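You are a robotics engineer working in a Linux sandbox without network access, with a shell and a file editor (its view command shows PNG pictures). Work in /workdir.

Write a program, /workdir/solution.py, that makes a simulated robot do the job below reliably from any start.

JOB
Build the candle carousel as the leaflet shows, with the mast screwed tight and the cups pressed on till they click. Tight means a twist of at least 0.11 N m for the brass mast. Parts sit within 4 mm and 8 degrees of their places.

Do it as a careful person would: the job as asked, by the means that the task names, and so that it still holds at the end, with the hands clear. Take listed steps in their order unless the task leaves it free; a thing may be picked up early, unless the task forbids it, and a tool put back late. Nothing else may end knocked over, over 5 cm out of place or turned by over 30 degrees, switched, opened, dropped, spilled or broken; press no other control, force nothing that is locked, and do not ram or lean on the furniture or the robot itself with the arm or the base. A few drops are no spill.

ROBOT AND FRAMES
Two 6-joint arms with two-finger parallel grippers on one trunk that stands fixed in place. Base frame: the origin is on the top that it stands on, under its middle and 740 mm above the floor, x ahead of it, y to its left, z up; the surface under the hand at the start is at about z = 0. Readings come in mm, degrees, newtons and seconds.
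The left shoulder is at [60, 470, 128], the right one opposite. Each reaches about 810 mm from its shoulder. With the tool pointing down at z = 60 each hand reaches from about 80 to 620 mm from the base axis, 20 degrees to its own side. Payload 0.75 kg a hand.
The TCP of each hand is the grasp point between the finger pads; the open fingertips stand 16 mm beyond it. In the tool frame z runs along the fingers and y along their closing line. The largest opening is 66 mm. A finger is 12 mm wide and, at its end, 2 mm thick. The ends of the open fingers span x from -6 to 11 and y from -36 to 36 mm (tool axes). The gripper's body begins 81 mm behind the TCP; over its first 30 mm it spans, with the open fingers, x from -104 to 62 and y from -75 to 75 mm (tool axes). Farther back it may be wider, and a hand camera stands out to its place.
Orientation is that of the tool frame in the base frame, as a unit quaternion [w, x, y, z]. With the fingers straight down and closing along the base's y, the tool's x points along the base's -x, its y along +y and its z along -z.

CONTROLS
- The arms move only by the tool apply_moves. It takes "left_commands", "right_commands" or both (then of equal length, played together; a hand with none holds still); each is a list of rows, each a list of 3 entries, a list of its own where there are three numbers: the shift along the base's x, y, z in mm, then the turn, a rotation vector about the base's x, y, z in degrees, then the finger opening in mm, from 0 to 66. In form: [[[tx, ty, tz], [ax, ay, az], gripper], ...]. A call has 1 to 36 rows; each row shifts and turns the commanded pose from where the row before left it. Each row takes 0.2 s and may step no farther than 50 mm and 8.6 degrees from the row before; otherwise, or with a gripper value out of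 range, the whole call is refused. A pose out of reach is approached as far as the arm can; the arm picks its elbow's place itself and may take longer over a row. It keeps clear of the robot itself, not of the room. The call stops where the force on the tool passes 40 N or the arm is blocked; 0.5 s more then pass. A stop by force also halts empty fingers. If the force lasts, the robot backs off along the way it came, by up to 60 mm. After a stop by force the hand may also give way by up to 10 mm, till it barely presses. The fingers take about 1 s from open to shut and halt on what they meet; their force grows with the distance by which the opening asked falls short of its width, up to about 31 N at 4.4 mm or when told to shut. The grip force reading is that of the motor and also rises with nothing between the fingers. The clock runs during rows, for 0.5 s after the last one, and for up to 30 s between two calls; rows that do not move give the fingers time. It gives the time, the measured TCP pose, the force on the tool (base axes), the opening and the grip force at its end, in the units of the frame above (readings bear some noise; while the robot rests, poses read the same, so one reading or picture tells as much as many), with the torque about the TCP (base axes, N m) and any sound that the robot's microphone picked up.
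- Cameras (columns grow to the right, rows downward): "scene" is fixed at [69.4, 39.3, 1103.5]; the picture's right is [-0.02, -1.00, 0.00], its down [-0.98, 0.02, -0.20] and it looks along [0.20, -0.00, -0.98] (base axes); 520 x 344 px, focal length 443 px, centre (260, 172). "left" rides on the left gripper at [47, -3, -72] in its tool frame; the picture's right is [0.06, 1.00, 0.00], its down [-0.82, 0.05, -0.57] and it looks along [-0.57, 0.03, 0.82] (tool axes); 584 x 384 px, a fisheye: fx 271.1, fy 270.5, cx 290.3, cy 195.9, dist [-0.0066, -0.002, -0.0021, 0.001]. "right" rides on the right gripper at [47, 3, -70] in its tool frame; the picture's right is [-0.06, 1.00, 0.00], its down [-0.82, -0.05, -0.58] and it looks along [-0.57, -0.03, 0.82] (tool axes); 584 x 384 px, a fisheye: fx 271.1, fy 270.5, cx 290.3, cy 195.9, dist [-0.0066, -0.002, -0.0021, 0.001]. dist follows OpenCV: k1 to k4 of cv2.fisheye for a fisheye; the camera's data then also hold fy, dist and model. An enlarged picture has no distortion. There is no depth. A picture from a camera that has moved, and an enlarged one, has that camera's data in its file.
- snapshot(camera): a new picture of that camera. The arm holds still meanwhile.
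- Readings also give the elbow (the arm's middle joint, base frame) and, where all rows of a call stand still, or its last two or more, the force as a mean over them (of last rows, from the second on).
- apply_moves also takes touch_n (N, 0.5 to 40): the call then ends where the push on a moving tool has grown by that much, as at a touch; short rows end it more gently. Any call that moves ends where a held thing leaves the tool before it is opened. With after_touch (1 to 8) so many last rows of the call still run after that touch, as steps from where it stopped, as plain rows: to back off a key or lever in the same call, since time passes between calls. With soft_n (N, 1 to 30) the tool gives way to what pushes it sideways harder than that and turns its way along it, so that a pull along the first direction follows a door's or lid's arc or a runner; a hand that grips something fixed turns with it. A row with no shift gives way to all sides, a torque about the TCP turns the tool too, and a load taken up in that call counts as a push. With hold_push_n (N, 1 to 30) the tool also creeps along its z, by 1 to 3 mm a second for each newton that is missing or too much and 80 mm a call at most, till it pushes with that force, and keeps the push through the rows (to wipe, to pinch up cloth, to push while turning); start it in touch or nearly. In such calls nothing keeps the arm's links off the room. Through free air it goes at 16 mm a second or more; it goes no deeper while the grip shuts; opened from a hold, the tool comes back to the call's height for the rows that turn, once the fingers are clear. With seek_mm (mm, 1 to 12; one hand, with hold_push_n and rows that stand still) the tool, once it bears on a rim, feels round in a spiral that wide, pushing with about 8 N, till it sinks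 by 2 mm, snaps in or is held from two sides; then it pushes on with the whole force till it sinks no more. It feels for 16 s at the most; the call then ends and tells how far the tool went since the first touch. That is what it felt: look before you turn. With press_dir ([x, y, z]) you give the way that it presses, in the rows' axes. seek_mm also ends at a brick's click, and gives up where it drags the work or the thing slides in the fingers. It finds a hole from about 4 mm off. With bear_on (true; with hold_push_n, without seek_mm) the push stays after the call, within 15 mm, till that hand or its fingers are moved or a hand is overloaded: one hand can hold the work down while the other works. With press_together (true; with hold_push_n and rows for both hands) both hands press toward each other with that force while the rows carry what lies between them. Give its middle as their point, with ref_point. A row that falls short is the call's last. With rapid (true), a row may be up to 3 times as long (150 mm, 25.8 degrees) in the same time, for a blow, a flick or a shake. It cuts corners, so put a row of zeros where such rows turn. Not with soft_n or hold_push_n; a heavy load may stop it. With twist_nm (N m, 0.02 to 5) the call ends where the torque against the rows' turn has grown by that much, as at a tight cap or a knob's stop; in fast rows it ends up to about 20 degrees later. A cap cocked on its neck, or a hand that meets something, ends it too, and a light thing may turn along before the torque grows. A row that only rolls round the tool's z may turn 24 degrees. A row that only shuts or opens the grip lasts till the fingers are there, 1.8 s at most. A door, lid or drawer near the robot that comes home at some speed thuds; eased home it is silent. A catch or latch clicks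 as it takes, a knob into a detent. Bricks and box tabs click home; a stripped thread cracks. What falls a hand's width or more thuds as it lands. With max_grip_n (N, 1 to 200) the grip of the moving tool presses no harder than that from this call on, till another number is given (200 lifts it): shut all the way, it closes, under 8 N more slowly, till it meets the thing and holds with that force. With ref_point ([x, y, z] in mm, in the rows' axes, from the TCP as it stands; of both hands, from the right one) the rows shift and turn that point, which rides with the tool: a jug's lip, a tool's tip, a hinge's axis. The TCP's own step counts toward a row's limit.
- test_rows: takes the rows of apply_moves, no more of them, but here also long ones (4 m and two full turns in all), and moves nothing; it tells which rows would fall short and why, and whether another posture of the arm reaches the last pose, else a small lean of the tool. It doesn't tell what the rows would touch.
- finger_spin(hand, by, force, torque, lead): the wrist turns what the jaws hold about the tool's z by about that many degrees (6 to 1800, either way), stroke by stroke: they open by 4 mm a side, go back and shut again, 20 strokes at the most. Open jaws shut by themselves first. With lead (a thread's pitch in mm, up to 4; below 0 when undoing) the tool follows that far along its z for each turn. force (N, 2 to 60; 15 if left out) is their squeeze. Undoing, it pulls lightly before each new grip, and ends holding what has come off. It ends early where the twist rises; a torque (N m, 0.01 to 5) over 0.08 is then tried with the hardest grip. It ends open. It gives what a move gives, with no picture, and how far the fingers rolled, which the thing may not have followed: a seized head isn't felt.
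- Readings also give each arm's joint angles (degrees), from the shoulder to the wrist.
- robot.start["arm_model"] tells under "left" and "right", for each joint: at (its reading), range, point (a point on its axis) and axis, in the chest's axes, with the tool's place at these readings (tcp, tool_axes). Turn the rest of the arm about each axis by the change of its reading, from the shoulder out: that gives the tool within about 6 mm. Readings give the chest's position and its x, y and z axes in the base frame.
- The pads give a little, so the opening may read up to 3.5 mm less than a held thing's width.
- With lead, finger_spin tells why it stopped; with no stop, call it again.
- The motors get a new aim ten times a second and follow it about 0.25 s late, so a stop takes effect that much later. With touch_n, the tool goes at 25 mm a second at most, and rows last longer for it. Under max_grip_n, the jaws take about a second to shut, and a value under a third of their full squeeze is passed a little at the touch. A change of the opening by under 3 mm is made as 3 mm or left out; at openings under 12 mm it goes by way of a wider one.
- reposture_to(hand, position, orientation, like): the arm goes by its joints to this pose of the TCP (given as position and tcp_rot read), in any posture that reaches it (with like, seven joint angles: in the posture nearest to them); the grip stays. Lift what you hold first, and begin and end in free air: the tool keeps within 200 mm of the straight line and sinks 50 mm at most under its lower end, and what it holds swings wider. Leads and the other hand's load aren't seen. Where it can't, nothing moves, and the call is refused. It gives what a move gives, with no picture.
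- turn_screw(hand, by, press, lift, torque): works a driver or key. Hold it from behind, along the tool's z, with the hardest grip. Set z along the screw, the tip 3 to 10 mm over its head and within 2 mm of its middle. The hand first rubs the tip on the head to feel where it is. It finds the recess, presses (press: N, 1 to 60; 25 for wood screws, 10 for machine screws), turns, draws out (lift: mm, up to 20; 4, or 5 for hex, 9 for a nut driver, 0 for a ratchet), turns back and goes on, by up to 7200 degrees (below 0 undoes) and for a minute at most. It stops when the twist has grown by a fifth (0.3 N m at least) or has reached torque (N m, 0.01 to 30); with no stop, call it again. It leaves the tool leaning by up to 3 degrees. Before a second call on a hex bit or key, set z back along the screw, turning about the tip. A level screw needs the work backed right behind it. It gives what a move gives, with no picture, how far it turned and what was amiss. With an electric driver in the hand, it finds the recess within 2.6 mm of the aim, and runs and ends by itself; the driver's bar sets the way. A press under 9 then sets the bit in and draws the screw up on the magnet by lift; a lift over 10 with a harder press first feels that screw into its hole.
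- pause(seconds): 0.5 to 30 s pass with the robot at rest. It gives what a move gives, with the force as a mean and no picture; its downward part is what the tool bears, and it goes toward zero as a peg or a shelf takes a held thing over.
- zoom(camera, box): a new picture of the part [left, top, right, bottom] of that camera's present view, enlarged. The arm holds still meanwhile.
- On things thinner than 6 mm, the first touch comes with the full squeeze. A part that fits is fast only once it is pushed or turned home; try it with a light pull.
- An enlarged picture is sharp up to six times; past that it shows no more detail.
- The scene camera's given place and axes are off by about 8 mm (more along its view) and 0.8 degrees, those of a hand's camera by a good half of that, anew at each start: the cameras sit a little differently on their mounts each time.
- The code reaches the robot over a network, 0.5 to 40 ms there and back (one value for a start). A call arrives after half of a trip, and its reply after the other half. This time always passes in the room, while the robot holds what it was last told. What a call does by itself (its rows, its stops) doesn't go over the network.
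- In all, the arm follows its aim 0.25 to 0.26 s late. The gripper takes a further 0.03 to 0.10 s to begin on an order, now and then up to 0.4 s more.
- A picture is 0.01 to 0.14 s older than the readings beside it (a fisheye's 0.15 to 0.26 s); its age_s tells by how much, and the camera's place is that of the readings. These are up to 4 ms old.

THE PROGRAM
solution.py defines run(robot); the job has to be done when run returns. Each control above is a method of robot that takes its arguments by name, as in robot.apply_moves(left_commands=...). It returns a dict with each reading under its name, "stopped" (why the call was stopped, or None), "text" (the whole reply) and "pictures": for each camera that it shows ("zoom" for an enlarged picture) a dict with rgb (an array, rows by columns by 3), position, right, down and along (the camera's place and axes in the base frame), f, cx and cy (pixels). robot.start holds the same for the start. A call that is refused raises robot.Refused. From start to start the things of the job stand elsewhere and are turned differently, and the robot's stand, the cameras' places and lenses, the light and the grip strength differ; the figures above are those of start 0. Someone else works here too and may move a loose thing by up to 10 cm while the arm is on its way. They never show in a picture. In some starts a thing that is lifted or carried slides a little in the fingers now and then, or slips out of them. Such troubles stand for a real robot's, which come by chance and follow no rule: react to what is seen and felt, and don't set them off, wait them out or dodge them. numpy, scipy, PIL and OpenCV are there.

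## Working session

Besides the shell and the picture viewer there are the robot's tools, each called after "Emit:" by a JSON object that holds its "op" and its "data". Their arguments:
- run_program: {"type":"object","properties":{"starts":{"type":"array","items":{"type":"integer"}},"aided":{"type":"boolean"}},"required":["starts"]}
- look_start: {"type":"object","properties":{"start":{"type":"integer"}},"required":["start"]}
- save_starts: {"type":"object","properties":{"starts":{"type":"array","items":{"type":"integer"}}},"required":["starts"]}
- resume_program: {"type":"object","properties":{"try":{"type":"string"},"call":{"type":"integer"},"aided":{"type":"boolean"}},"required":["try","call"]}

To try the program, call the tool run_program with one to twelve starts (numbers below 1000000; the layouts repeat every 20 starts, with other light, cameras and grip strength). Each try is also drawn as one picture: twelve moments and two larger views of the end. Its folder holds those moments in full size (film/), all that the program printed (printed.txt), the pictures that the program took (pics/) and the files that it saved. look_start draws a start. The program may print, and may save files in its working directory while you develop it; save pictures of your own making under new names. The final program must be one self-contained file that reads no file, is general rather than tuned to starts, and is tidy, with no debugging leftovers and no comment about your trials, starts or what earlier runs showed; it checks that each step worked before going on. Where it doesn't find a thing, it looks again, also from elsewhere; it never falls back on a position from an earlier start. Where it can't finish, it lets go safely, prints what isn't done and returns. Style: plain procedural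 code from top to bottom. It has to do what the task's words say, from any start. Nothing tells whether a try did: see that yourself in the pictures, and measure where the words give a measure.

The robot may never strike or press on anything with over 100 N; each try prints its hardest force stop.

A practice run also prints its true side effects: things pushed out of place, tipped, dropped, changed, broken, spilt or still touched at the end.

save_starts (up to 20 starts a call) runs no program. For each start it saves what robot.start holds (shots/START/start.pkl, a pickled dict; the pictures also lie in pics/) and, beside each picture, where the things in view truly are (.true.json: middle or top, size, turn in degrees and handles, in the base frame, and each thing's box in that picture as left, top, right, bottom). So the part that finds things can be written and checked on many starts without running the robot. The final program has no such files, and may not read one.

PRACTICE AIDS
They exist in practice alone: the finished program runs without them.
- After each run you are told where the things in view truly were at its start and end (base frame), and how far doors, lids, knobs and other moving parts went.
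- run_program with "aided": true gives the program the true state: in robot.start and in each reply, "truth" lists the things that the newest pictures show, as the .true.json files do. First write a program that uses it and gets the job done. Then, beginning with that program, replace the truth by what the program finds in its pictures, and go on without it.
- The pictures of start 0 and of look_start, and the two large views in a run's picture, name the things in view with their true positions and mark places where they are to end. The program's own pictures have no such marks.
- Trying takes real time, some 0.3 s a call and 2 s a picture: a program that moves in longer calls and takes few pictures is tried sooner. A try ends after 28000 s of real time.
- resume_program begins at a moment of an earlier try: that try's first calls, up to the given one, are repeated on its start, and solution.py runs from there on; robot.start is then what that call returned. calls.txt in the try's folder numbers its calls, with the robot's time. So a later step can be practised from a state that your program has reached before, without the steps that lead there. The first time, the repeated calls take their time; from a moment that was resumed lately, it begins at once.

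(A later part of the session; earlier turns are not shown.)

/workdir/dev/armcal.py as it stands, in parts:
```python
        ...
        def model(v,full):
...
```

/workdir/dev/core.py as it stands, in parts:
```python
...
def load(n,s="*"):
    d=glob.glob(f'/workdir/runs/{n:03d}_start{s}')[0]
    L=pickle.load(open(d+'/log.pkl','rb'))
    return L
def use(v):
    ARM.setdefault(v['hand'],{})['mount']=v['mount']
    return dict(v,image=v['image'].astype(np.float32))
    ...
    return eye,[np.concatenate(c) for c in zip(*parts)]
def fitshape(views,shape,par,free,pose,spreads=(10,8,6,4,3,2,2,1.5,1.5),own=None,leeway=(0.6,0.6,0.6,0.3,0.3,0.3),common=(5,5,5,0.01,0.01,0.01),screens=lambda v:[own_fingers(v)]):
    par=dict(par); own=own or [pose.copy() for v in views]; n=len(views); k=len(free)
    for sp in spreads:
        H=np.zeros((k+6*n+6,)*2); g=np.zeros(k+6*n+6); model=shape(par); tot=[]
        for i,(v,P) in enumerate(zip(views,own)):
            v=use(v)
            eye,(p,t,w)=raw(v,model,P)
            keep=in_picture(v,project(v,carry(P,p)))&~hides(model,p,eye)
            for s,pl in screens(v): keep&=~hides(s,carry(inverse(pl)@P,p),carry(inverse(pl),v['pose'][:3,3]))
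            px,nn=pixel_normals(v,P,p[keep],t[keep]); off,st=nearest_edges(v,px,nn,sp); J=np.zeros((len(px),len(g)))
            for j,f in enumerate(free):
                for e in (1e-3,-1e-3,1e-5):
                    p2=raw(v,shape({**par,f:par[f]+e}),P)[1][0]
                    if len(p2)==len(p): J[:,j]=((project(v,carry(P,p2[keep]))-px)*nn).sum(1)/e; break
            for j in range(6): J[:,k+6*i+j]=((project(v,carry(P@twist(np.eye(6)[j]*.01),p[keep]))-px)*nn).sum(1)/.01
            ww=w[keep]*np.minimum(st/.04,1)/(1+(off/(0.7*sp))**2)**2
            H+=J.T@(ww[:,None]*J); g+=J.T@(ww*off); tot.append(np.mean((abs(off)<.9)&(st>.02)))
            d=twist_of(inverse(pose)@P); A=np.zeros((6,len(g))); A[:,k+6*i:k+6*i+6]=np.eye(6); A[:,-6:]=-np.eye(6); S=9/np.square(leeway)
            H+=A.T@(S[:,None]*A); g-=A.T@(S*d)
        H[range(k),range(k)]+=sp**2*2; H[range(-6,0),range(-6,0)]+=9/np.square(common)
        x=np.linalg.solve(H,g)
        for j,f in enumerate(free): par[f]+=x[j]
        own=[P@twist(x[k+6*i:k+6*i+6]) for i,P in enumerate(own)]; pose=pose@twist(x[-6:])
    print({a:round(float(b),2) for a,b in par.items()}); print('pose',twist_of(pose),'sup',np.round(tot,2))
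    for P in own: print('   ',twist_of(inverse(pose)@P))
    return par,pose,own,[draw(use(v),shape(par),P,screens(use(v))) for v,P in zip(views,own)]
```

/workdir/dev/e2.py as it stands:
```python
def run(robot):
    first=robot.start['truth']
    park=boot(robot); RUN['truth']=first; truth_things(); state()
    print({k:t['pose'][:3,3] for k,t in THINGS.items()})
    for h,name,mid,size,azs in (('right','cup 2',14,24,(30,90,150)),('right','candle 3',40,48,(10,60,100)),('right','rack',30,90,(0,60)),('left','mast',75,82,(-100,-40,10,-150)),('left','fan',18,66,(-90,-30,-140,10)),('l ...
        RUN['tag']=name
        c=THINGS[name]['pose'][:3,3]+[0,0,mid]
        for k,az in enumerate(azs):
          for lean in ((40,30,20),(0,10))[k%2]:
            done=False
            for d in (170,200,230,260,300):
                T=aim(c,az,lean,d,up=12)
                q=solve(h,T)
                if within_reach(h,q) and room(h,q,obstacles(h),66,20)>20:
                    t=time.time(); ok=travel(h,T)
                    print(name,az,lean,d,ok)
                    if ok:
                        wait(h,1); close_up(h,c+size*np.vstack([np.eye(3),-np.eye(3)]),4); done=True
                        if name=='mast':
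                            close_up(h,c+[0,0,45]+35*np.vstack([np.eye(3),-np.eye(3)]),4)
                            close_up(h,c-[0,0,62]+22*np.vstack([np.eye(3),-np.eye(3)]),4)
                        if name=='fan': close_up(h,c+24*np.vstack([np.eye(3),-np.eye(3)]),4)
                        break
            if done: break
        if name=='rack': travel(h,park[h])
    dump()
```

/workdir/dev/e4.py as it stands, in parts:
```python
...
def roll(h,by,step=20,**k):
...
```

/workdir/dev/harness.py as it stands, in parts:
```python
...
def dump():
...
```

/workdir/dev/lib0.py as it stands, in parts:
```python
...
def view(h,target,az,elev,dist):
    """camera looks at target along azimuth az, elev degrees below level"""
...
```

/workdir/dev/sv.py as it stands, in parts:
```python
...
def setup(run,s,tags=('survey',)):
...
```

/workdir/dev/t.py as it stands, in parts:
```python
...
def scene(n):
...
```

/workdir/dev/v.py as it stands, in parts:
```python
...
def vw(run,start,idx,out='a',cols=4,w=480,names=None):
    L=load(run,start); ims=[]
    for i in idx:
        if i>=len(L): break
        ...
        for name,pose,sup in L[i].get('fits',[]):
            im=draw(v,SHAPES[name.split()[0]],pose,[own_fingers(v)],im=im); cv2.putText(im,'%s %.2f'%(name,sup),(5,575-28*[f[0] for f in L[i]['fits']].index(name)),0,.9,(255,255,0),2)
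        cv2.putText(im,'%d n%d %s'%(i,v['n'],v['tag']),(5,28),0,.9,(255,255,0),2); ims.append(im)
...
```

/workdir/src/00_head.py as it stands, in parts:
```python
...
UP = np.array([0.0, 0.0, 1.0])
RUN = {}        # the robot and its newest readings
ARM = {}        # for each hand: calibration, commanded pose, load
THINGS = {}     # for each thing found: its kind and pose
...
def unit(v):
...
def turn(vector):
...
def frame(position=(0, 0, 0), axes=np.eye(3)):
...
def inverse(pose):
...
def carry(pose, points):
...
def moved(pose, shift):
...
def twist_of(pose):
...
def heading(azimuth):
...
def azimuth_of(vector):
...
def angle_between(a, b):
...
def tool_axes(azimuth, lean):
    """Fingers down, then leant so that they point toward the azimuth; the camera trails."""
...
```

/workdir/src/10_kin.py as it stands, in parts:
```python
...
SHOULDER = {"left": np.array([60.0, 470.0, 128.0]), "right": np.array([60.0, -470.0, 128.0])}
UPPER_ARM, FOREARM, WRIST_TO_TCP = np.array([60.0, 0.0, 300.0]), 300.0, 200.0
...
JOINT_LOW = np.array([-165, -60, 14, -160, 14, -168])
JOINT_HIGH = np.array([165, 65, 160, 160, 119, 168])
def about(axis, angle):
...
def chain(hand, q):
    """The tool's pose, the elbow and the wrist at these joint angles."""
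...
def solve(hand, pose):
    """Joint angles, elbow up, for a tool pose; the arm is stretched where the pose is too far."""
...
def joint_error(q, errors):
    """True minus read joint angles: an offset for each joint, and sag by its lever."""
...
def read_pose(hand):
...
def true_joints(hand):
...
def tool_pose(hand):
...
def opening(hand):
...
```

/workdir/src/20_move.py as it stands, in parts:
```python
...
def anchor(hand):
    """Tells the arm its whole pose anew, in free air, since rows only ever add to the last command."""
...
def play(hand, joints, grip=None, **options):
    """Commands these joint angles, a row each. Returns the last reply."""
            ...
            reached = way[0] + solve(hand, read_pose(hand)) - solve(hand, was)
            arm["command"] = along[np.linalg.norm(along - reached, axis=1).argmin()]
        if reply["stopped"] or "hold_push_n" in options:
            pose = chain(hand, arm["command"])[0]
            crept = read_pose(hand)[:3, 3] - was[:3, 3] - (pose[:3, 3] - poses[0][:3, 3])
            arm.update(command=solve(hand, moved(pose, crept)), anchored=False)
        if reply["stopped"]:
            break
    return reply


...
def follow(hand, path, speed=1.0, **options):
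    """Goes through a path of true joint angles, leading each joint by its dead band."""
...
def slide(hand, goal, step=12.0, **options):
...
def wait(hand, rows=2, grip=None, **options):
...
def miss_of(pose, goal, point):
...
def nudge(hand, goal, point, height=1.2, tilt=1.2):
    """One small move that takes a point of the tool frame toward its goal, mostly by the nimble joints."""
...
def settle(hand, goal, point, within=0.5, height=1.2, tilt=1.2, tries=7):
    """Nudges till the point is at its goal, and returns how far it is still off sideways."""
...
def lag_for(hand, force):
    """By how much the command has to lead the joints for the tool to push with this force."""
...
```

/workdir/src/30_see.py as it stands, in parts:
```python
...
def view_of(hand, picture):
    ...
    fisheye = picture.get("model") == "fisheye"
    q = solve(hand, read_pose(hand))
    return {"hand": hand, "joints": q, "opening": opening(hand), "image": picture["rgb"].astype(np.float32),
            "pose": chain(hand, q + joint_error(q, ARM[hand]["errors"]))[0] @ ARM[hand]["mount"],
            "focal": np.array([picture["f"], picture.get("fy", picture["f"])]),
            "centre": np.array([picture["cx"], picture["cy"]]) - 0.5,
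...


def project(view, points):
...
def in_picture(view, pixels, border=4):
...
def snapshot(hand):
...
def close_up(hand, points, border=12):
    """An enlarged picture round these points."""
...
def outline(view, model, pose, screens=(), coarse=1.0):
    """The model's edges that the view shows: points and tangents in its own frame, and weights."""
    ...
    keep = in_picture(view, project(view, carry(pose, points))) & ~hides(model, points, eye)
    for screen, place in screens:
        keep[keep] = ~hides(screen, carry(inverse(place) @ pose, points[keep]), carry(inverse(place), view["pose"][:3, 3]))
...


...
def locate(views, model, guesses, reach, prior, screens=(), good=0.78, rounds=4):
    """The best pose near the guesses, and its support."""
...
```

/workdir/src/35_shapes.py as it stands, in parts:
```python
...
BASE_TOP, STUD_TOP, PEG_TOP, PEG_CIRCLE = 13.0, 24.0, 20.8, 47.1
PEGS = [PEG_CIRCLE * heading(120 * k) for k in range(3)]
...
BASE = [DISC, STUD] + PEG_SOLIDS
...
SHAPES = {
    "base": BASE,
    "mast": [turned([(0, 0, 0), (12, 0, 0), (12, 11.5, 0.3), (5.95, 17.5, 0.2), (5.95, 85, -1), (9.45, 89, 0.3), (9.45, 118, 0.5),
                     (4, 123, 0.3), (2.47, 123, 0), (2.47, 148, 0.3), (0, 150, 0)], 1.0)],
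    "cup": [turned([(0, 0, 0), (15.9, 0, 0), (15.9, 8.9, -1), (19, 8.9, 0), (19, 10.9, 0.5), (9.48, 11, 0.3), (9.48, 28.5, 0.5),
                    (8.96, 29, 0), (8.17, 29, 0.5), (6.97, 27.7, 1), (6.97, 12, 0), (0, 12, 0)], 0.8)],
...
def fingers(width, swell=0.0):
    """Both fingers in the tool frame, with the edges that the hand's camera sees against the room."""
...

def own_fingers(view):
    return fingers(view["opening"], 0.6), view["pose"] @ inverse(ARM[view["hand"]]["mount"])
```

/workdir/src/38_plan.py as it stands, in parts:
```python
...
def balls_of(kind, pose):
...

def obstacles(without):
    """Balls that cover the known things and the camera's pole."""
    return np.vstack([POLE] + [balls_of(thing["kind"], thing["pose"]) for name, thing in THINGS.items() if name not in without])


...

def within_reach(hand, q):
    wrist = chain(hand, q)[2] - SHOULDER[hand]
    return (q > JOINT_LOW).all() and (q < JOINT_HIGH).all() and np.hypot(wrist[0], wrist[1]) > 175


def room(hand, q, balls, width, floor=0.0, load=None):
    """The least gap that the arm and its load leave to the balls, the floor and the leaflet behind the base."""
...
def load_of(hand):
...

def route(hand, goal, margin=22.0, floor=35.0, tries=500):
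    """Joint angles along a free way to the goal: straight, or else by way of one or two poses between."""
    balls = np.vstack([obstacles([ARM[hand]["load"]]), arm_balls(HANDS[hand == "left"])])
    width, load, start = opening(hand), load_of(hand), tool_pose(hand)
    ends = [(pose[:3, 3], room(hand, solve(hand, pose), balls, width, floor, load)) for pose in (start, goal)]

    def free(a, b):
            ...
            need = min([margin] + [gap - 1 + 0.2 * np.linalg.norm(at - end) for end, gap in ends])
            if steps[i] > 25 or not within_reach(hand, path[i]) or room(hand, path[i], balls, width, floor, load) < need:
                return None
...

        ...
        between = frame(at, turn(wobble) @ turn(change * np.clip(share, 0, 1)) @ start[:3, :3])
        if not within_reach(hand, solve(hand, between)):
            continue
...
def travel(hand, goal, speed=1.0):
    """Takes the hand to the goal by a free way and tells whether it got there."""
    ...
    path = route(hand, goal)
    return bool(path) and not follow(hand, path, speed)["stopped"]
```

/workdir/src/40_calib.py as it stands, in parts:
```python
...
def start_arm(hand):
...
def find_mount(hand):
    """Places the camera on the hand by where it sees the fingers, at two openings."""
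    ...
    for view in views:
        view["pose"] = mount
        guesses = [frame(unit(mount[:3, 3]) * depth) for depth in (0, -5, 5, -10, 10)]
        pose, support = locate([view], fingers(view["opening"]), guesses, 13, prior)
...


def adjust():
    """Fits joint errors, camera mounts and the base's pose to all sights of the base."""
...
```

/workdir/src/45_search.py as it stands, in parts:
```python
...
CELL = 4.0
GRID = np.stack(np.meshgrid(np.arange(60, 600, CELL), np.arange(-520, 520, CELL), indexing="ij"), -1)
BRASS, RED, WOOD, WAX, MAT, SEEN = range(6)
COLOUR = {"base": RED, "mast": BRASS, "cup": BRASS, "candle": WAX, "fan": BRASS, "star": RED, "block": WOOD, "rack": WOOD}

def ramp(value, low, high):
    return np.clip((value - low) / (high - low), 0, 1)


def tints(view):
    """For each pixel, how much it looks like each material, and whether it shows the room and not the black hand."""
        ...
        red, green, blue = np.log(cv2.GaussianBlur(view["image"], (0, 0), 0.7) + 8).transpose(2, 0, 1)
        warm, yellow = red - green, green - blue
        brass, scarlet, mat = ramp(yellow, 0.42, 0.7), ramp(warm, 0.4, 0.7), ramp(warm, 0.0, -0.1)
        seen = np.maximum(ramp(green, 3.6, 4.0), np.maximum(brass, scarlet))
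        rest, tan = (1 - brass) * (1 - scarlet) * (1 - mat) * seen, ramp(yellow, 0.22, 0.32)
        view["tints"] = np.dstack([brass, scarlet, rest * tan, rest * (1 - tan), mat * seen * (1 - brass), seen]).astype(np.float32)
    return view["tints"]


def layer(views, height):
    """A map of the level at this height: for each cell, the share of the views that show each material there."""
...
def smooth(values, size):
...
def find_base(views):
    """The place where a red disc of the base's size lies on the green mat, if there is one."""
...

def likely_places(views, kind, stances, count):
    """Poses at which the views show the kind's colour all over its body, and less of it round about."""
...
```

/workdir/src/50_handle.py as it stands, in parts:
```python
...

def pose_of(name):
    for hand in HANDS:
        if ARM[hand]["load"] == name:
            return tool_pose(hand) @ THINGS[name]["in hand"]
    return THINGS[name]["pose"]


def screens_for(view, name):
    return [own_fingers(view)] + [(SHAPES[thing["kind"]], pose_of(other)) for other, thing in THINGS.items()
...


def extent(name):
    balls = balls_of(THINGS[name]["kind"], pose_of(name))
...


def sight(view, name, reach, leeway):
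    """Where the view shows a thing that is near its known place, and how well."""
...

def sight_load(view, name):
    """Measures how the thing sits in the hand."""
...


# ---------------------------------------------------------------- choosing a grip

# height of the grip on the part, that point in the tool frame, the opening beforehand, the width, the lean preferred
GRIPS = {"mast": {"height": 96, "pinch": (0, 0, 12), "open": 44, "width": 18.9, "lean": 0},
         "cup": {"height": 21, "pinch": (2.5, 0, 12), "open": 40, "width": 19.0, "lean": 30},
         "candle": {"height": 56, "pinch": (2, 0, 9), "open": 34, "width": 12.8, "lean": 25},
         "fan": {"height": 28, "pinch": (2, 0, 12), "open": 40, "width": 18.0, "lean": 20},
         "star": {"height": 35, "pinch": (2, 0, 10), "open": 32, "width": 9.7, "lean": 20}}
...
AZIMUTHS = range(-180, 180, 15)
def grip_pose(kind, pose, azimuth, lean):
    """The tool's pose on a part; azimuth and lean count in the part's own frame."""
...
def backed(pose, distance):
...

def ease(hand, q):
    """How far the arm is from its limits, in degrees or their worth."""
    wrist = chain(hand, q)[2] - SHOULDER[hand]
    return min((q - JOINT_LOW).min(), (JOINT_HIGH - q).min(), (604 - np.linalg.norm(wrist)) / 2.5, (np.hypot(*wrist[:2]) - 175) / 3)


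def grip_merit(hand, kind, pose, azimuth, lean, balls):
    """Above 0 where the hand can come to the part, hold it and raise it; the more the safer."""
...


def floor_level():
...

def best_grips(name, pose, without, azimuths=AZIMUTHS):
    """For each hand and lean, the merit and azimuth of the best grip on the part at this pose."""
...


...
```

View /workdir/view/a.png

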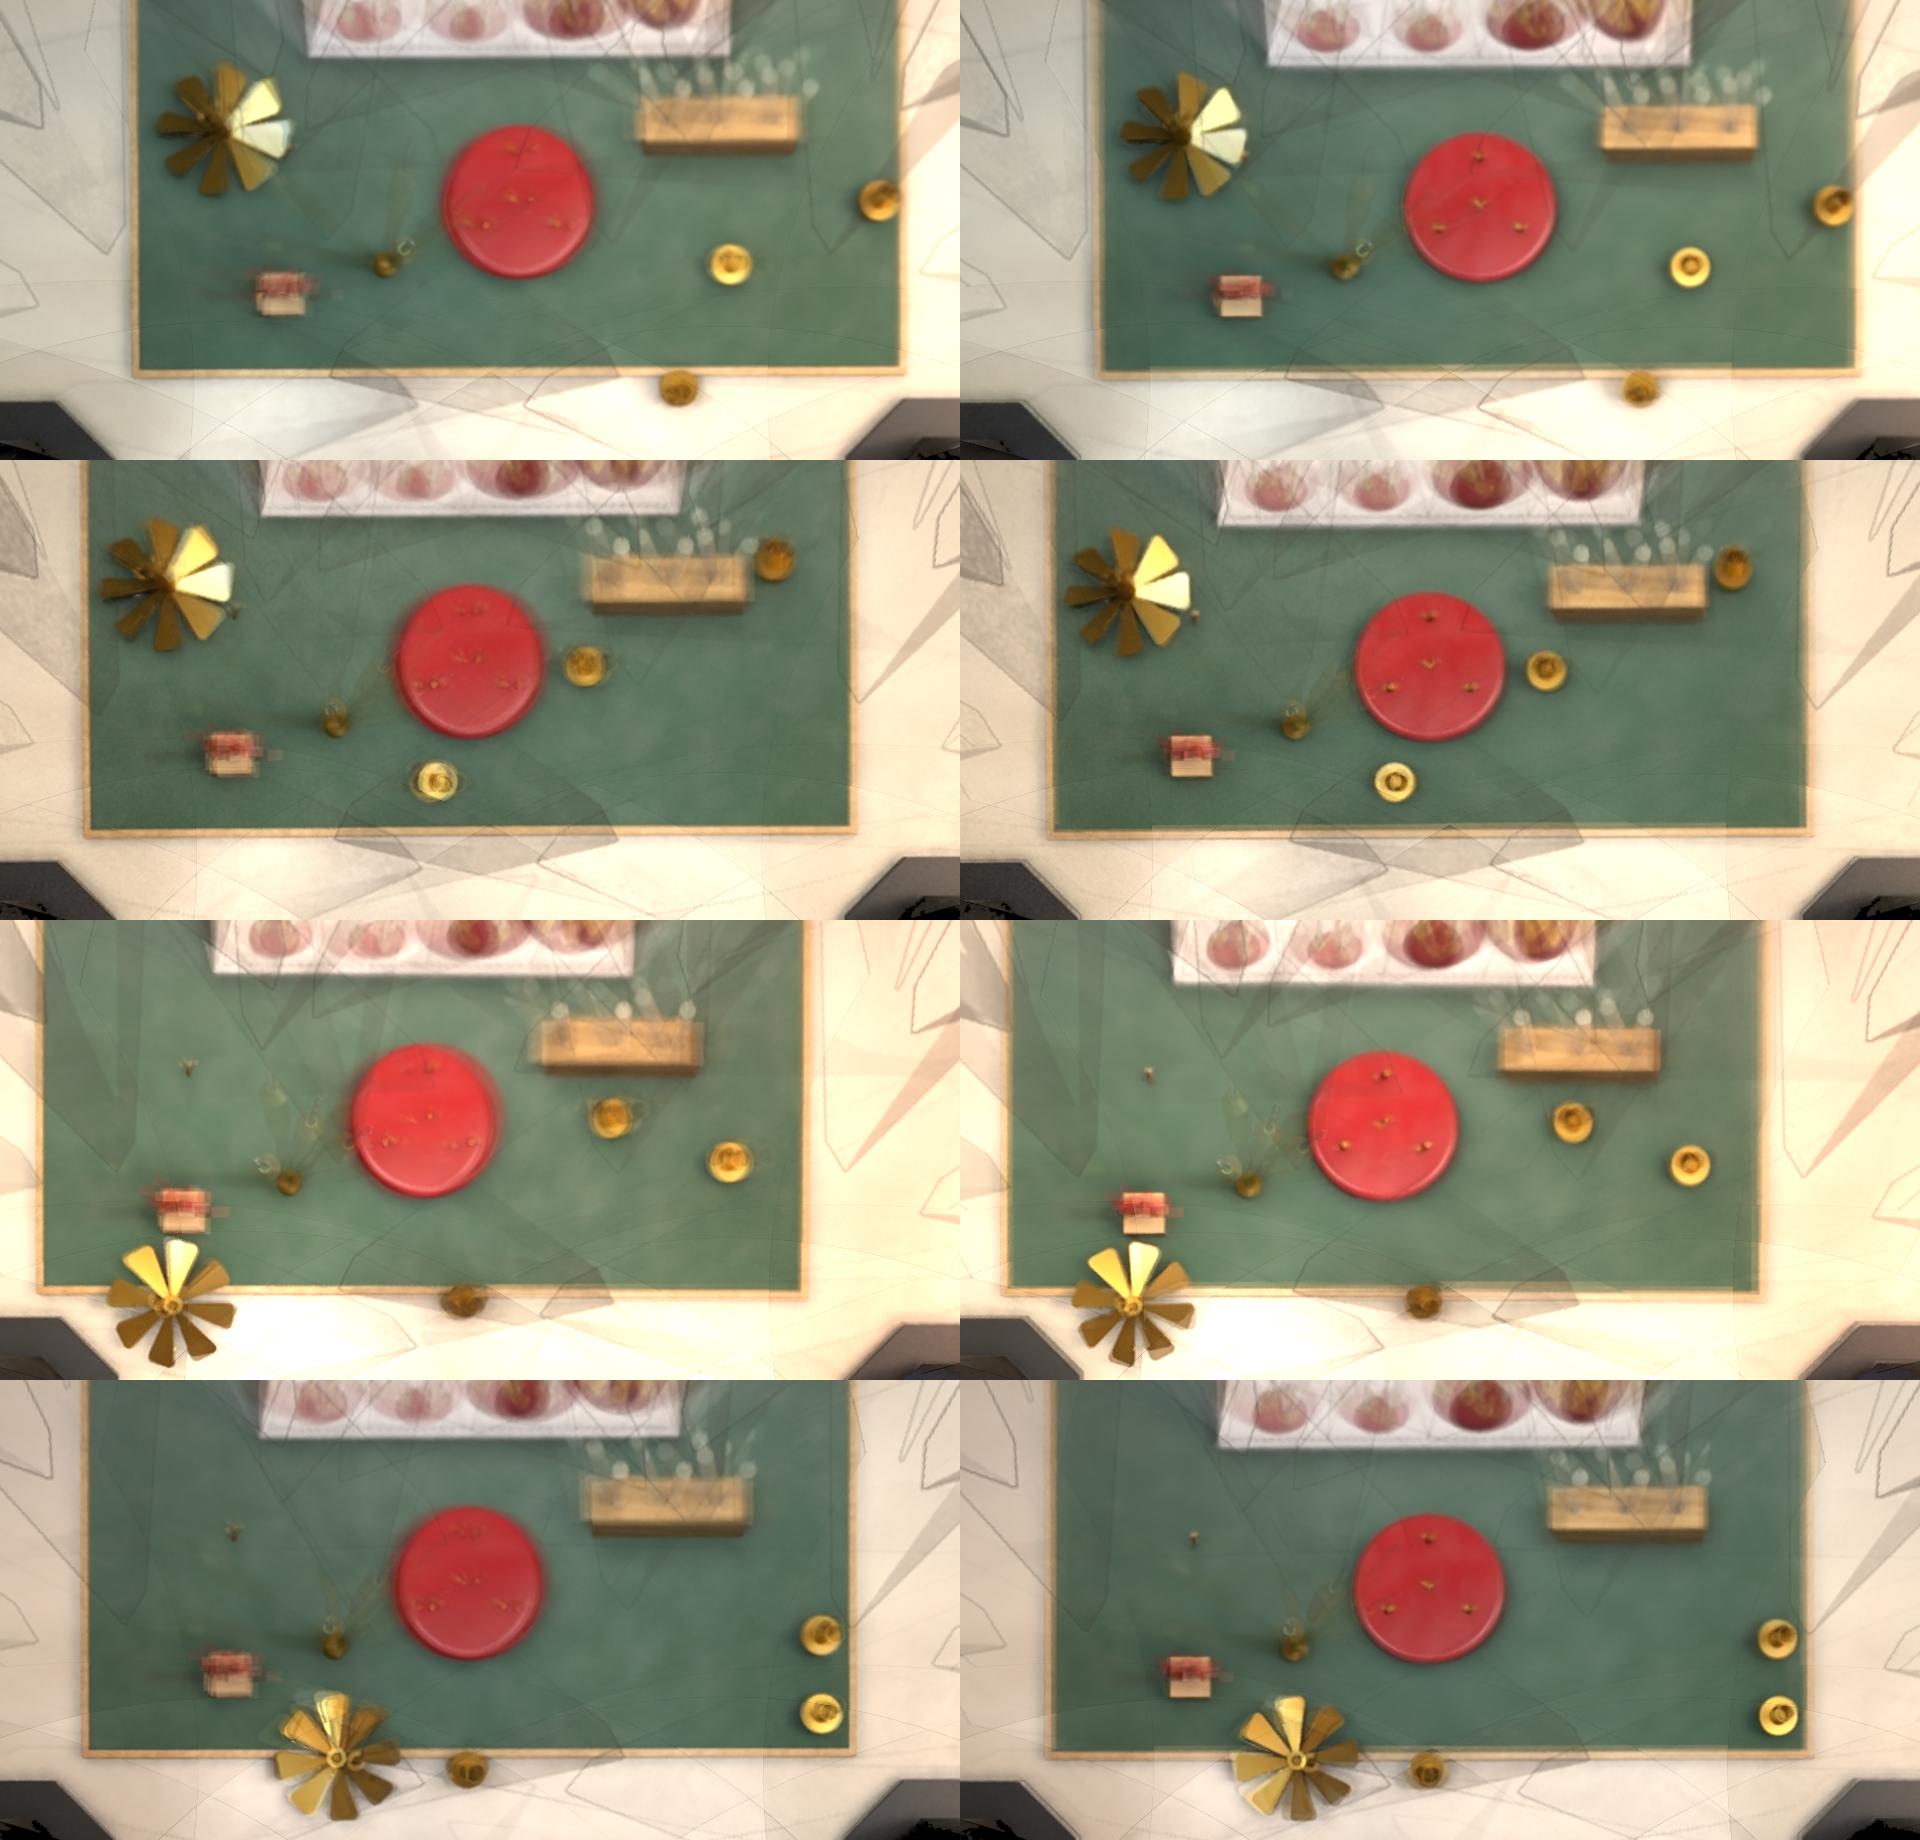

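```bash
cd /workdir; python3 - <<'E'
import re
def sub(f,a,b,n=1):
    s=open(f).read(); assert a in s,(f,a); open(f,'w').write(s.replace(a,b,n))
sub('src/30_see.py','''    q = solve(hand, read_pose(hand))
    return {"hand": hand, "joints": q, "opening": opening(hand), "image": picture["rgb"].astype(np.float32),
            "pose": chain(hand, q + joint_error(q, ARM[hand]["errors"]))[0] @ ARM[hand]["mount"],
''','''    return {"hand": hand, "joints": solve(hand, read_pose(hand)), "opening": opening(hand),
            "image": picture["rgb"].astype(np.float32), "pose": tool_pose(hand) @ ARM[hand]["mount"],
            "screens": [(fingers(opening(hand), 0.6), tool_pose(hand))],
''')
sub('src/30_see.py','for screen, place in screens:','for screen, place in (*view["screens"], *screens):')
sub('src/35_shapes.py','''

def own_fingers(view):
    return fingers(view["opening"], 0.6), view["pose"] @ inverse(ARM[view["hand"]]["mount"])
''','')
sub('src/40_calib.py','''        view["pose"] = mount
''','''        view.update(pose=mount, screens=[])
''')
sub('src/20_move.py','''            arm["command"] = along[np.linalg.norm(along - reached, axis=1).argmin()]
        if reply["stopped"] or "hold_push_n" in options:
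            pose = chain(hand, arm["command"])[0]
            crept = read_pose(hand)[:3, 3] - was[:3, 3] - (pose[:3, 3] - poses[0][:3, 3])
            arm.update(command=solve(hand, moved(pose, crept)), anchored=False)
        if reply["stopped"]:
            break
''','''            pose = chain(hand, along[np.linalg.norm(along - reached, axis=1).argmin()])[0]
            pose[:3, 3] = poses[0][:3, 3] + read_pose(hand)[:3, 3] - was[:3, 3]
            arm.update(command=solve(hand, pose), anchored=False)
            break
''')
sub('src/45_search.py','''        warm, yellow = red - green, green - blue
        brass, scarlet, mat = ramp(yellow, 0.42, 0.7), ramp(warm, 0.4, 0.7), ramp(warm, 0.0, -0.1)
        seen = np.maximum(ramp(green, 3.6, 4.0), np.maximum(brass, scarlet))
        rest, tan = (1 - brass) * (1 - scarlet) * (1 - mat) * seen, ramp(yellow, 0.22, 0.32)
''','''        warm, yellow = red - green, green - blue
        greenish = (warm < -0.03) & (yellow > 0.03) & (green > 3.9)
        warm, yellow = [tone - np.median(np.r_[tone[greenish], [usual] * 500]) for tone, usual in ((warm, -0.2), (yellow, 0.18))]
        brass, scarlet, mat = ramp(yellow, 0.25, 0.52), ramp(warm, 0.6, 0.9), ramp(warm, 0.2, 0.1)
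        seen = np.maximum(ramp(green, 3.6, 4.0), np.maximum(brass, scarlet))
        rest, tan = (1 - brass) * (1 - scarlet) * (1 - mat) * seen, ramp(yellow, 0.07, 0.16)
''')
E
python3 - <<'E'
s=open('/workdir/src/45_search.py').read()
s=s[:s.index('def likely_places')]+'''def stances(kind):
    """The ways in which a thing may stand on the mat, over the origin."""
    spins = {"fan": range(0, 45, 9), "star": range(0, 180, 30), "block": range(0, 90, 30), "rack": range(0, 180, 15)}
    raised = {"star": 4, "candle": 6}.get(kind, 0)
    return [frame((floor_level() + raised) * UP, about(2, spin)) for spin in spins.get(kind, [0])]


def likely_places(views, kind, poses, count):
    """Free places at which the views show the kind's colour all over its body, and less of it round about."""
    layers, scores = {}, []
    for pose in poses:
        body, score = balls_of(kind, pose), 0
        for x, y, z, _ in body:
            level = 6 * round(z / 6)
            if level not in layers:
                layers[level] = layer(views, level)[..., COLOUR[kind]]
            score = score + np.roll(layers[level], (-round(x / CELL), -round(y / CELL)), (0, 1)) / len(body)
        scores.append(smooth(score, 2) - 0.7 * smooth(score, 2.5 * body[:, 3].max()))
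    score, which = np.max(scores, axis=0), np.argmax(scores, axis=0)
    score[GRID[..., 0] > THINGS["base"]["pose"][0, 3] + 145] = 0
    for name, thing in THINGS.items():
        if COLOUR[thing["kind"]] == COLOUR[kind] or (kind, thing["kind"]) == ("cup", "rack"):
            for x, y, _, radius in balls_of(thing["kind"], pose_of(name)):
                score[np.linalg.norm(GRID - [x, y], axis=2) < radius + 6] = 0
    places = []
    while len(places) < count and score.max() > 0.12:
        best = np.unravel_index(score.argmax(), score.shape)
        places.append((score[best], moved(poses[which[best]], [*GRID[best], 0])))
        score[np.linalg.norm(GRID - GRID[best], axis=2) < 22] = 0
    return places


def search(views, kind):
    """The likeliest pose of one more thing of this kind, by colour and by outline, and how sure that is."""
    best = None, 0.0
    for score, place in likely_places(views, kind, stances(kind), 3):
        middle = balls_of(kind, place)[:, :3].mean(0)
        pixels = [project(view, middle) for view in views]
        near = [view for view, (x, y) in zip(views, pixels) if in_picture(view, np.array([x, y]), 20)
                and tints(view)[int(y) - 12:int(y) + 13, int(x) - 12:int(x) + 13, SEEN].mean() > 0.8]
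        near = sorted(near, key=lambda view: np.linalg.norm(view["pose"][:3, 3] - middle))[:4]
        if near and score + 0.6 > best[1]:
            tilt = 12 if kind in ("cup", "fan") else 1
            guesses = [place] + [moved(pose, place[:3, 3] * [1, 1, 0]) for pose in stances(kind)[1:] if kind != "rack"]
            pose, support = locate(near, SHAPES[kind], guesses, 12, (place, place, [12, 12, 0.5 * tilt, tilt, tilt, 60]),
                                   screens_near(middle, near), 0.5, 2)
            best = max(best, (pose, score + support), key=lambda found: found[1])
    return best
'''
open('/workdir/src/45_search.py','w').write(s)
s=open('/workdir/src/50_handle.py').read()
a=s.index('def screens_for'); b=s.index('def extent')
s=s[:a]+'''def screens_near(point, views, but=None):
    """The known things that may hide this point from the views."""
    way = np.vstack([np.linspace(point, view["pose"][:3, 3], 8) for view in views])
    return [(SHAPES[thing["kind"]], pose_of(name)) for name, thing in THINGS.items() if name not in (but, "base")
            and np.linalg.norm(balls_of(thing["kind"], pose_of(name))[:, None, :3] - way, axis=2).min() < 90]


def screens_for(view, name):
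    return screens_near(extent(name).mean(0), [view], name)


'''+s[b:]
open('/workdir/src/50_handle.py','w').write(s)
E
cd dev; sed -i 's/V.append(dict(v,image=v\[.image.\].astype(np.float32),/V.append(dict(v,screens=v.get("screens",[]),image=v["image"].astype(np.float32),/' sv.py; cat > s3.py <<'E'
from sv import *
for s in eval(sys.argv[2]):
    V,T=setup(int(sys.argv[1]),s); t0=time.time(); o=[]
    for name in ('fan','mast','star','rack','block','candle 1','candle 2','candle 3','cup 1','cup 2','cup 3','cup 4','candle 4'):
        kind=name.split()[0]; p,sc=search(V,kind)
        if p is None: o.append(name+' none'); continue
        THINGS[name]={'kind':kind,'pose':p}
        tr=[(c,t) for k,c,t in T if k==kind] or [(carry(THINGS['base']['pose'],{'block':[-90,240,0],'rack':[70,-200,0]}[kind]),{'tilt':0})]
        c=carry(p,[0,0,{'fan':20,'mast':75,'star':30,'cup':14.5,'candle':37.5}.get(kind,0)])
        d,t=min([(np.linalg.norm(x-c),t['tilt']) for x,t in tr]); o.append('%s %.2f/%.0f/%d:%d'%(name.replace('candle','cn'),sc,d,angle_between(p[:3,2],UP),t))
    print(s,' '.join(o),'%.0fs'%(time.time()-t0))
E
(python3 s3.py 28 "(0,1,2,3,4,6)" & python3 s3.py 28 "(7,8,9,10,11,14)"; wait)
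```

```text
0 fan 1.07/1/0:0 mast 1.40/2/0:0 star 1.45/2/0:0 rack 1.23/1/0:0 block 1.26/2/0:0 cn 1 1.30/1/0:0 cn 2 1.22/1/0:0 cn 3 1.21/1/0:0 cup 1 1.45/2/19:19 cup 2 1.45/2/2:0 cup 3 1.32/4/6:0 cup 4 0.89/5/2:0 cn 4 0.80/253/0:0 13s
1 fan 1.12/2/0:0 mast 1.32/2/0:0 star 1.38/2/0:0 rack 1.36/1/0:0 block 1.19/2/0:0 cn 1 1.36/1/0:0 cn 2 1.30/1/0:0 cn 3 1.18/1/0:0 cup 1 1.50/1/7:0 cup 2 1.43/3/5:0 cup 3 1.39/1/6:0 cup 4 0.87/3/5:0 cn 4 0.78/238/0:0 11s
2 fan 1.10/2/0:0 mast 1.34/1/0:0 star 1.45/1/0:0 rack 1.29/2/0:0 block 1.27/1/0:0 cn 1 1.34/2/0:0 cn 2 1.27/3/0:0 cn 3 1.21/2/0:0 cup 1 1.49/1/3:0 cup 2 1.43/1/2:0 cup 3 1.33/2/0:0 cup 4 0.86/1/2:0 cn 4 0.82/516/0:0 14s
3 fan 1.14/2/0:0 mast 1.46/2/0:0 star 1.39/2/0:0 rack 1.20/2/0:0 block 1.17/2/0:0 cn 1 1.20/5/0:0 cn 2 1.17/3/0:0 cn 3 1.19/3/0:0 cup 1 1.54/2/2:0 cup 2 1.36/3/1:0 cup 3 1.40/2/2:0 cup 4 0.89/6/1:0 cn 4 0.94/525/0:0 10s
4 fan 1.09/1/1:0 mast 1.37/0/0:0 star 1.52/1/0:0 rack 1.42/2/0:0 block 1.24/1/0:0 cn 1 1.21/2/0:0 cn 2 1.24/2/0:0 cn 3 1.30/2/0:0 cup 1 1.58/2/1:0 cup 2 1.48/1/3:0 cup 3 1.40/2/3:0 cup 4 0.95/2/1:0 cn 4 0.83/500/0:0 14s
6 fan 1.02/3/0:0 mast 1.37/2/0:0 star 1.26/3/0:0 rack 1.41/1/0:0 block 1.01/4/0:0 cn 1 1.31/2/0:0 cn 2 1.25/2/0:0 cn 3 1.12/2/0:0 cup 1 1.57/1/1:0 cup 2 1.39/2/2:0 cup 3 1.38/2/5:0 cup 4 0.82/3/6:0 cn 4 0.88/551/0:0 13s
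7 fan 1.07/2/0:0 mast 1.34/1/0:0 star 1.38/2/0:0 rack 1.39/2/0:0 block 1.24/2/0:0 cn 1 1.35/2/0:0 cn 2 1.19/2/0:0 cn 3 1.31/2/0:0 cup 1 1.51/3/2:0 cup 2 1.38/1/2:0 cup 3 1.21/2/4:2 cup 4 0.96/2/3:0 cn 4 0.89/246/1:0 14s
8 fan 1.04/4/6:6 mast 1.39/3/0:0 star 1.32/3/0:0 rack 1.19/5/0:0 block 0.90/9/0:0 cn 1 1.14/6/0:0 cn 2 1.06/4/0:0 cn 3 1.09/489/0:0 cup 1 1.53/6/0:0 cup 2 1.48/6/0:0 cup 3 1.09/4/14:30 cup 4 0.68/9/29:0 cn 4 1.03/6/0:0 17s
9 fan 1.13/3/0:0 mast 1.37/2/0:0 star 1.41/2/0:0 rack 1.37/1/0:0 block 1.12/2/0:0 cn 1 1.43/1/0:0 cn 2 1.34/1/0:0 cn 3 1.37/1/0:0 cup 1 1.60/1/0:0 cup 2 1.50/1/1:0 cup 3 1.50/2/1:0 cup 4 0.91/1/0:0 cn 4 0.98/564/0:0 13s
10 fan 1.11/1/0:0 mast 1.39/1/0:0 star 1.46/1/0:0 rack 1.31/0/0:0 block 1.25/1/0:0 cn 1 1.17/1/0:0 cn 2 1.29/1/0:0 cn 3 1.23/2/0:0 cup 1 1.47/2/3:0 cup 2 1.40/1/4:0 cup 3 1.36/2/7:0 cup 4 0.89/1/2:0 cn 4 0.75/509/0:0 11s
11 fan 1.14/1/11:11 mast 1.44/1/0:0 star 1.50/1/0:0 rack 1.43/1/0:0 block 1.19/1/0:0 cn 1 1.27/1/0:0 cn 2 1.21/1/0:0 cn 3 1.22/1/0:0 cup 1 1.57/2/3:0 cup 2 1.52/0/1:0 cup 3 1.43/0/21:20 cup 4 0.97/3/2:0 cn 4 0.86/531/0:0 11s
14 fan 1.08/2/0:0 mast 1.39/1/0:0 star 1.45/2/0:0 rack 1.37/0/0:0 block 1.21/2/0:0 cn 1 1.23/1/0:0 cn 2 1.26/1/0:0 cn 3 1.29/1/0:0 cup 1 1.57/0/1:0 cup 2 1.59/0/1:0 cup 3 1.27/1/18:19 cup 4 1.00/0/3:0 cn 4 0.87/513/1:0 13s
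```

```bash
cd /workdir; python3 - <<'E'
def sub(f,a,b,n=1):
    s=open(f).read(); assert a in s,(f,a); open(f,'w').write(s.replace(a,b,n))
# ---- search
sub('src/45_search.py','''    for name, thing in THINGS.items():
        if COLOUR[thing["kind"]] == COLOUR[kind] or (kind, thing["kind"]) == ("cup", "rack"):
            for x, y, _, radius in balls_of(thing["kind"], pose_of(name)):
                score[np.linalg.norm(GRID - [x, y], axis=2) < radius + 6] = 0
''','''    for name, thing in THINGS.items():
        for x, y, _, radius in balls_of(thing["kind"], pose_of(name)):
            near = np.linalg.norm(GRID - [x, y], axis=2) < radius + 6
            score[near] *= 1.1 if HOLDER.get(kind) == thing["kind"] else COLOUR[thing["kind"]] != COLOUR[kind]
''')
sub('src/45_search.py','''

def ramp(''','''HOLDER = {"candle": "rack", "star": "block"}


def ramp(''')
sub('src/45_search.py','''            best = max(best, (pose, score + support), key=lambda found: found[1])
''','''            if all(np.linalg.norm(pose_of(name)[:3, 3] - pose[:3, 3]) > 14 for name in named(kind)):
                best = max(best, (pose, score + support), key=lambda found: found[1])
''')
sub('src/45_search.py','''def search(views''','''def named(kind):
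    return [name for name, thing in THINGS.items() if thing["kind"] == kind]


def search(views''')
open('src/45_search.py','a').write('''

def survey(rounds=2):
    """Looks over the whole table with both hands and enters the things that are missing."""
    views = []
    for attempt in range(rounds):
        missing = [name for name in INVENTORY if name not in THINGS]
        if not missing:
            break
        for hand in sorted(HANDS, key=parked):
            for x, y, azimuth, lean in SURVEY:
                if look_from(hand, [x, SIDE[hand] * y, 10], -SIDE[hand] * (azimuth + 25 * attempt), lean, 370 - 40 * attempt):
                    views.append(snapshot(hand))
        RUN.setdefault("mat", layer(views, floor_level())[..., MAT])
        for name in missing:
            pose, sure = search(views, name.split()[0])
            if sure > 0.95 - 0.15 * attempt:
                THINGS[name] = {"kind": name.split()[0], "pose": pose, "built": False}
    RUN["floor"] = 35.0
    return [name for name in INVENTORY if name not in THINGS]
''')
sub('src/45_search.py','''

def ramp(''','''INVENTORY = ["fan", "mast", "rack", "block", "star", "candle 1", "candle 2", "candle 3", "cup 1", "cup 2", "cup 3"]
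SURVEY = [(190, 70, 40, 0), (390, 90, 20, 5), (390, 290, 0, 10), (220, 290, 0, -5), (280, 130, 80, 20), (300, 340, -30, 5)]


def ramp(''')
# ---- plan
sub('src/38_plan.py','balls_of(thing["kind"], thing["pose"]) for name','balls_of(thing["kind"], pose_of(name)) for name')
sub('src/38_plan.py','''def obstacles(without):''','''def pose_of(name):
    for hand in HANDS:
        if ARM[hand]["load"] == name:
            return tool_pose(hand) @ THINGS[name]["in hand"]
    return THINGS[name]["pose"]


def obstacles(without=()):''')
sub('src/38_plan.py','''def within_reach(hand, q):
    wrist = chain(hand, q)[2] - SHOULDER[hand]
    return (q > JOINT_LOW).all() and (q < JOINT_HIGH).all() and np.hypot(wrist[0], wrist[1]) > 175
''','''def ease(hand, q):
    """How far the arm is from its limits and from sticking out sideways, in degrees or their worth."""
    wrist = chain(hand, q)[2] - SHOULDER[hand]
    outward = SIDE[hand] * max(UPPER_ARM[2] * np.sin(np.radians(q[0])) * np.sin(np.radians(q[1])), wrist[1], key=lambda y: SIDE[hand] * y)
    return min((q - JOINT_LOW).min(), (JOINT_HIGH - q).min(), (604 - np.linalg.norm(wrist)) / 2.5,
               (np.hypot(*wrist[:2]) - 175) / 3, (72 - outward) / 2)
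''')
sub('src/38_plan.py','not within_reach(hand, path[i])','ease(hand, path[i]) < min(limits)')
sub('src/38_plan.py','not within_reach(hand, solve(hand, between))','ease(hand, solve(hand, between)) < 2')
sub('src/38_plan.py','''def route(hand, goal, margin=22.0, floor=35.0, tries=500):''','''def route(hand, goal, margin=22.0, tries=500):''')
sub('src/38_plan.py','''    width, load, start = opening(hand), load_of(hand), tool_pose(hand)
''','''    width, load, start, floor = max(opening(hand), ARM[hand]["grip"]), load_of(hand), tool_pose(hand), RUN["floor"]
    limits = [0] + [ease(hand, solve(hand, pose)) - 1 for pose in (start, goal)]
''')
sub('src/38_plan.py','''    return bool(path) and not follow(hand, path, speed)["stopped"]
''','''    return bool(path) and not follow(hand, path, speed)["stopped"]


def parked(hand):
    return np.linalg.norm(tool_pose(hand)[:3, 3] - PARK[hand][:3, 3]) < 40


def park(hand):
    return parked(hand) or travel(hand, PARK[hand])


def go(hand, goal):
    """Like travel, once the other hand is out of the way."""
    return park(HANDS[hand == "left"]) and travel(hand, goal)


def viewpoint(hand, target, azimuth, lean, distance):
    """The tool's pose from which the camera sees the target above the fingers, if the hand can be there."""
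    axes = tool_axes(azimuth, lean)
    pose = frame(target - axes @ (distance * turn([0, -17, 0]) @ UP + ARM[hand]["mount"][:3, 3]), axes)
    q = solve(hand, pose)
    if ease(hand, q) > 3 and room(hand, q, obstacles([ARM[hand]["load"]]), 66, RUN["floor"], load_of(hand)) > 15:
        return pose
    return None


def look_from(hand, target, azimuth, lean, distance):
    pose = viewpoint(hand, target, azimuth, lean, distance)
    if not ARM[hand]["load"]:
        ARM[hand]["grip"] = 66.0
    return pose is not None and go(hand, pose) and not wait(hand, 1)["stopped"]
''')
sub('src/38_plan.py','''POLE = ''','''PARK = {hand: frame([280, 360 * SIDE[hand], 300], tool_axes(-70 * SIDE[hand], 25)) for hand in HANDS}
POLE = ''')
sub('src/00_head.py','''UP = np''','''SIDE = {"left": 1, "right": -1}
UP = np''')
open('src/47_start.py','w').write('''# ---------------------------------------------------------------- getting ready

BASE_VIEWS = [(55, 15, 290), (-10, 10, 290), (5, 30, 330), (115, 15, 290), (80, 30, 340), (55, 0, 280), (140, -10, 290),
              (30, 15, 290), (105, 35, 380), (45, 35, 380), (90, 5, 290)]


def sight_base(hand, rough):
    """A close look at the base: the view, the base's pose in it and the support."""
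    pose = THINGS["base"]["pose"]
    if rough:
        pose = find_base([snapshot(hand)])
        if pose is None:
            return None, None, 0.0
    view = close_up(hand, carry(pose, [80 * heading(a) + 10 * UP for a in range(0, 360, 30)]), 24 if rough else 14)
    spins = sorted(range(-56, 60, 8), key=abs) if rough else (0, -4, 4)
    guesses = [pose @ frame(height * UP, about(2, spin)) for spin in spins for height in (0, -10, 10)]
    return view, *locate([view], BASE, guesses, 30, (pose, pose, [20, 20, 20, 4, 4, 40 if rough else 5]), screens_for(view, "base"))


def calibrate():
    """Finds the base and calibrates both arms by it. Tells whether that worked."""
    for hand in HANDS:
        start_arm(hand)
    for hand in sorted(HANDS, key=lambda hand: -abs(read_pose(hand)[1, 3])):
        park(hand)
    for hand in HANDS:
        if not find_mount(hand) and look_from(hand, [250, 250 * SIDE[hand], 0], 0, 0, 370):
            find_mount(hand)
    pose = find_base([snapshot(hand) for hand in HANDS])
    for hand, (x, y, azimuth, lean) in itertools.product(HANDS, SURVEY):
        if pose is None and look_from(hand, [x, SIDE[hand] * y, 10], -SIDE[hand] * azimuth, lean, 370):
            pose = find_base([snapshot(hand)])
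    if pose is None:
        return False
    THINGS["base"] = {"kind": "base", "pose": pose, "built": True}
    for hand in HANDS:
        sights = ARM[hand]["sights"]
        for azimuth, lean, distance in BASE_VIEWS:
            if len(sights) < 7 and look_from(hand, carry(THINGS["base"]["pose"], BASE_TOP * UP), -SIDE[hand] * azimuth, lean, distance):
                view, pose, support = sight_base(hand, not sights)
                if support > 0.6:
                    if not any(ARM[either]["sights"] for either in HANDS):
                        THINGS["base"]["pose"] = pose
                    spin = azimuth_of(pose[:3, 0]) - azimuth_of(THINGS["base"]["pose"][:3, 0])
                    sights.append((view["joints"], inverse(view["pose"]) @ pose @ frame(axes=about(2, -120 * round(spin / 120)))))
                    adjust()
    return all(len(ARM[hand]["sights"]) >= 3 for hand in HANDS)


''')
s=open('src/50_handle.py').read()
a=s.index('def pose_of'); b=s.index('def screens_near'); s=s[:a]+s[b:]
a=s.index('def ease'); b=s.index('def grip_merit'); s=s[:a]+s[b:]
s=s[:s.index('def best_grips')]
s+='''def merits(name, pose, without):
    """The merit of every grip on the part at this pose, by hand, lean and azimuth."""
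    kind, balls = THINGS[name]["kind"], obstacles([name, *without])
    return np.array([[[grip_merit(hand, kind, pose, azimuth, lean, balls) if kind != "star" or abs(azimuth) == 90 else -99.0
                       for azimuth in AZIMUTHS] for lean in LEANS] for hand in HANDS])


def best_move(kind, taking, putting, symmetry):
    """The best grip that serves at both ends: its worth, hand, lean, azimuth, and the spin of the part on the way."""
    options = []
    for spin in range(-180, 180, symmetry):
        there = np.roll(putting, -spin // AZIMUTHS.step, axis=2)
        worth = np.minimum(np.minimum(taking, there), 14) + 0.05 * (np.minimum(taking, 25) + np.minimum(there, 25))
        worth -= 0.05 * np.abs(np.array(LEANS) - GRIPS[kind]["lean"])[:, None] + abs(spin) / 150
        hand, lean, azimuth = np.unravel_index(worth.argmax(), worth.shape)
        options.append((worth.max(), HANDS[hand], LEANS[lean], AZIMUTHS[azimuth], spin))
    return max(options)


def free_spots(name):
    """Places on the bare mat round the base where the part could stand."""
    kind, base, balls = THINGS[name]["kind"], THINGS["base"]["pose"], obstacles([name])
    spots = []
    for reach, azimuth in itertools.product((125, 185), range(0, 360, 30)):
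        spot = frame(carry(base, reach * heading(azimuth)))
        body = balls_of(kind, spot)
        gap = (np.linalg.norm(body[:, None, :3] - balls[:, :3], axis=2) - body[:, 3:] - balls[:, 3]).min()
        under = np.linalg.norm(GRID - spot[:2, 3], axis=2) < 28
        if gap > 18 and under.any() and np.percentile(RUN["mat"][under], 3) > 0.55:
            spots.append(spot)
    return spots


'''
open('src/50_handle.py','w').write(s)
E
cat > src/60_steps.py <<'E'
# ---------------------------------------------------------------- taking, carrying, letting go

def holds(hand):
    """Whether the fingers still have the part between them; if not, its place is no longer known."""
    name = ARM[hand]["load"]
    if name and not -4 < opening(hand) - GRIPS[THINGS[name]["kind"]]["width"] < 2.5:
        THINGS[name]["pose"], ARM[hand]["load"] = pose_of(name), None
        wait(hand, 3, GRIPS[THINGS[name]["kind"]]["open"])
        slide(hand, backed(tool_pose(hand), 40))
        find_again(name)
    return bool(ARM[hand]["load"])


def find_again(name):
    """Looks for a part that isn't where it was: first close by, then all over the table."""
    pose, support = inspect(name, 25, [20, 20, 8, 12, 12, 30])
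    if support > 0.55:
        THINGS[name].update(pose=pose, built=False)
    else:
        del THINGS[name]
        survey()


def pick(hand, name, lean, azimuth):
    """Takes the part and lifts it clear. Tells whether the hand holds it."""
    thing = THINGS[name]
    grip, tilt = GRIPS[thing["kind"]], 8 if thing["kind"] in ("cup", "fan") else 3

    def goal():
        return grip_pose(thing["kind"], thing["pose"], azimuth, lean)

    ARM[hand]["grip"] = grip["open"]
    if not go(hand, backed(goal(), 50)):
        return False
    for attempt in range(4):
        wait(hand, 1)
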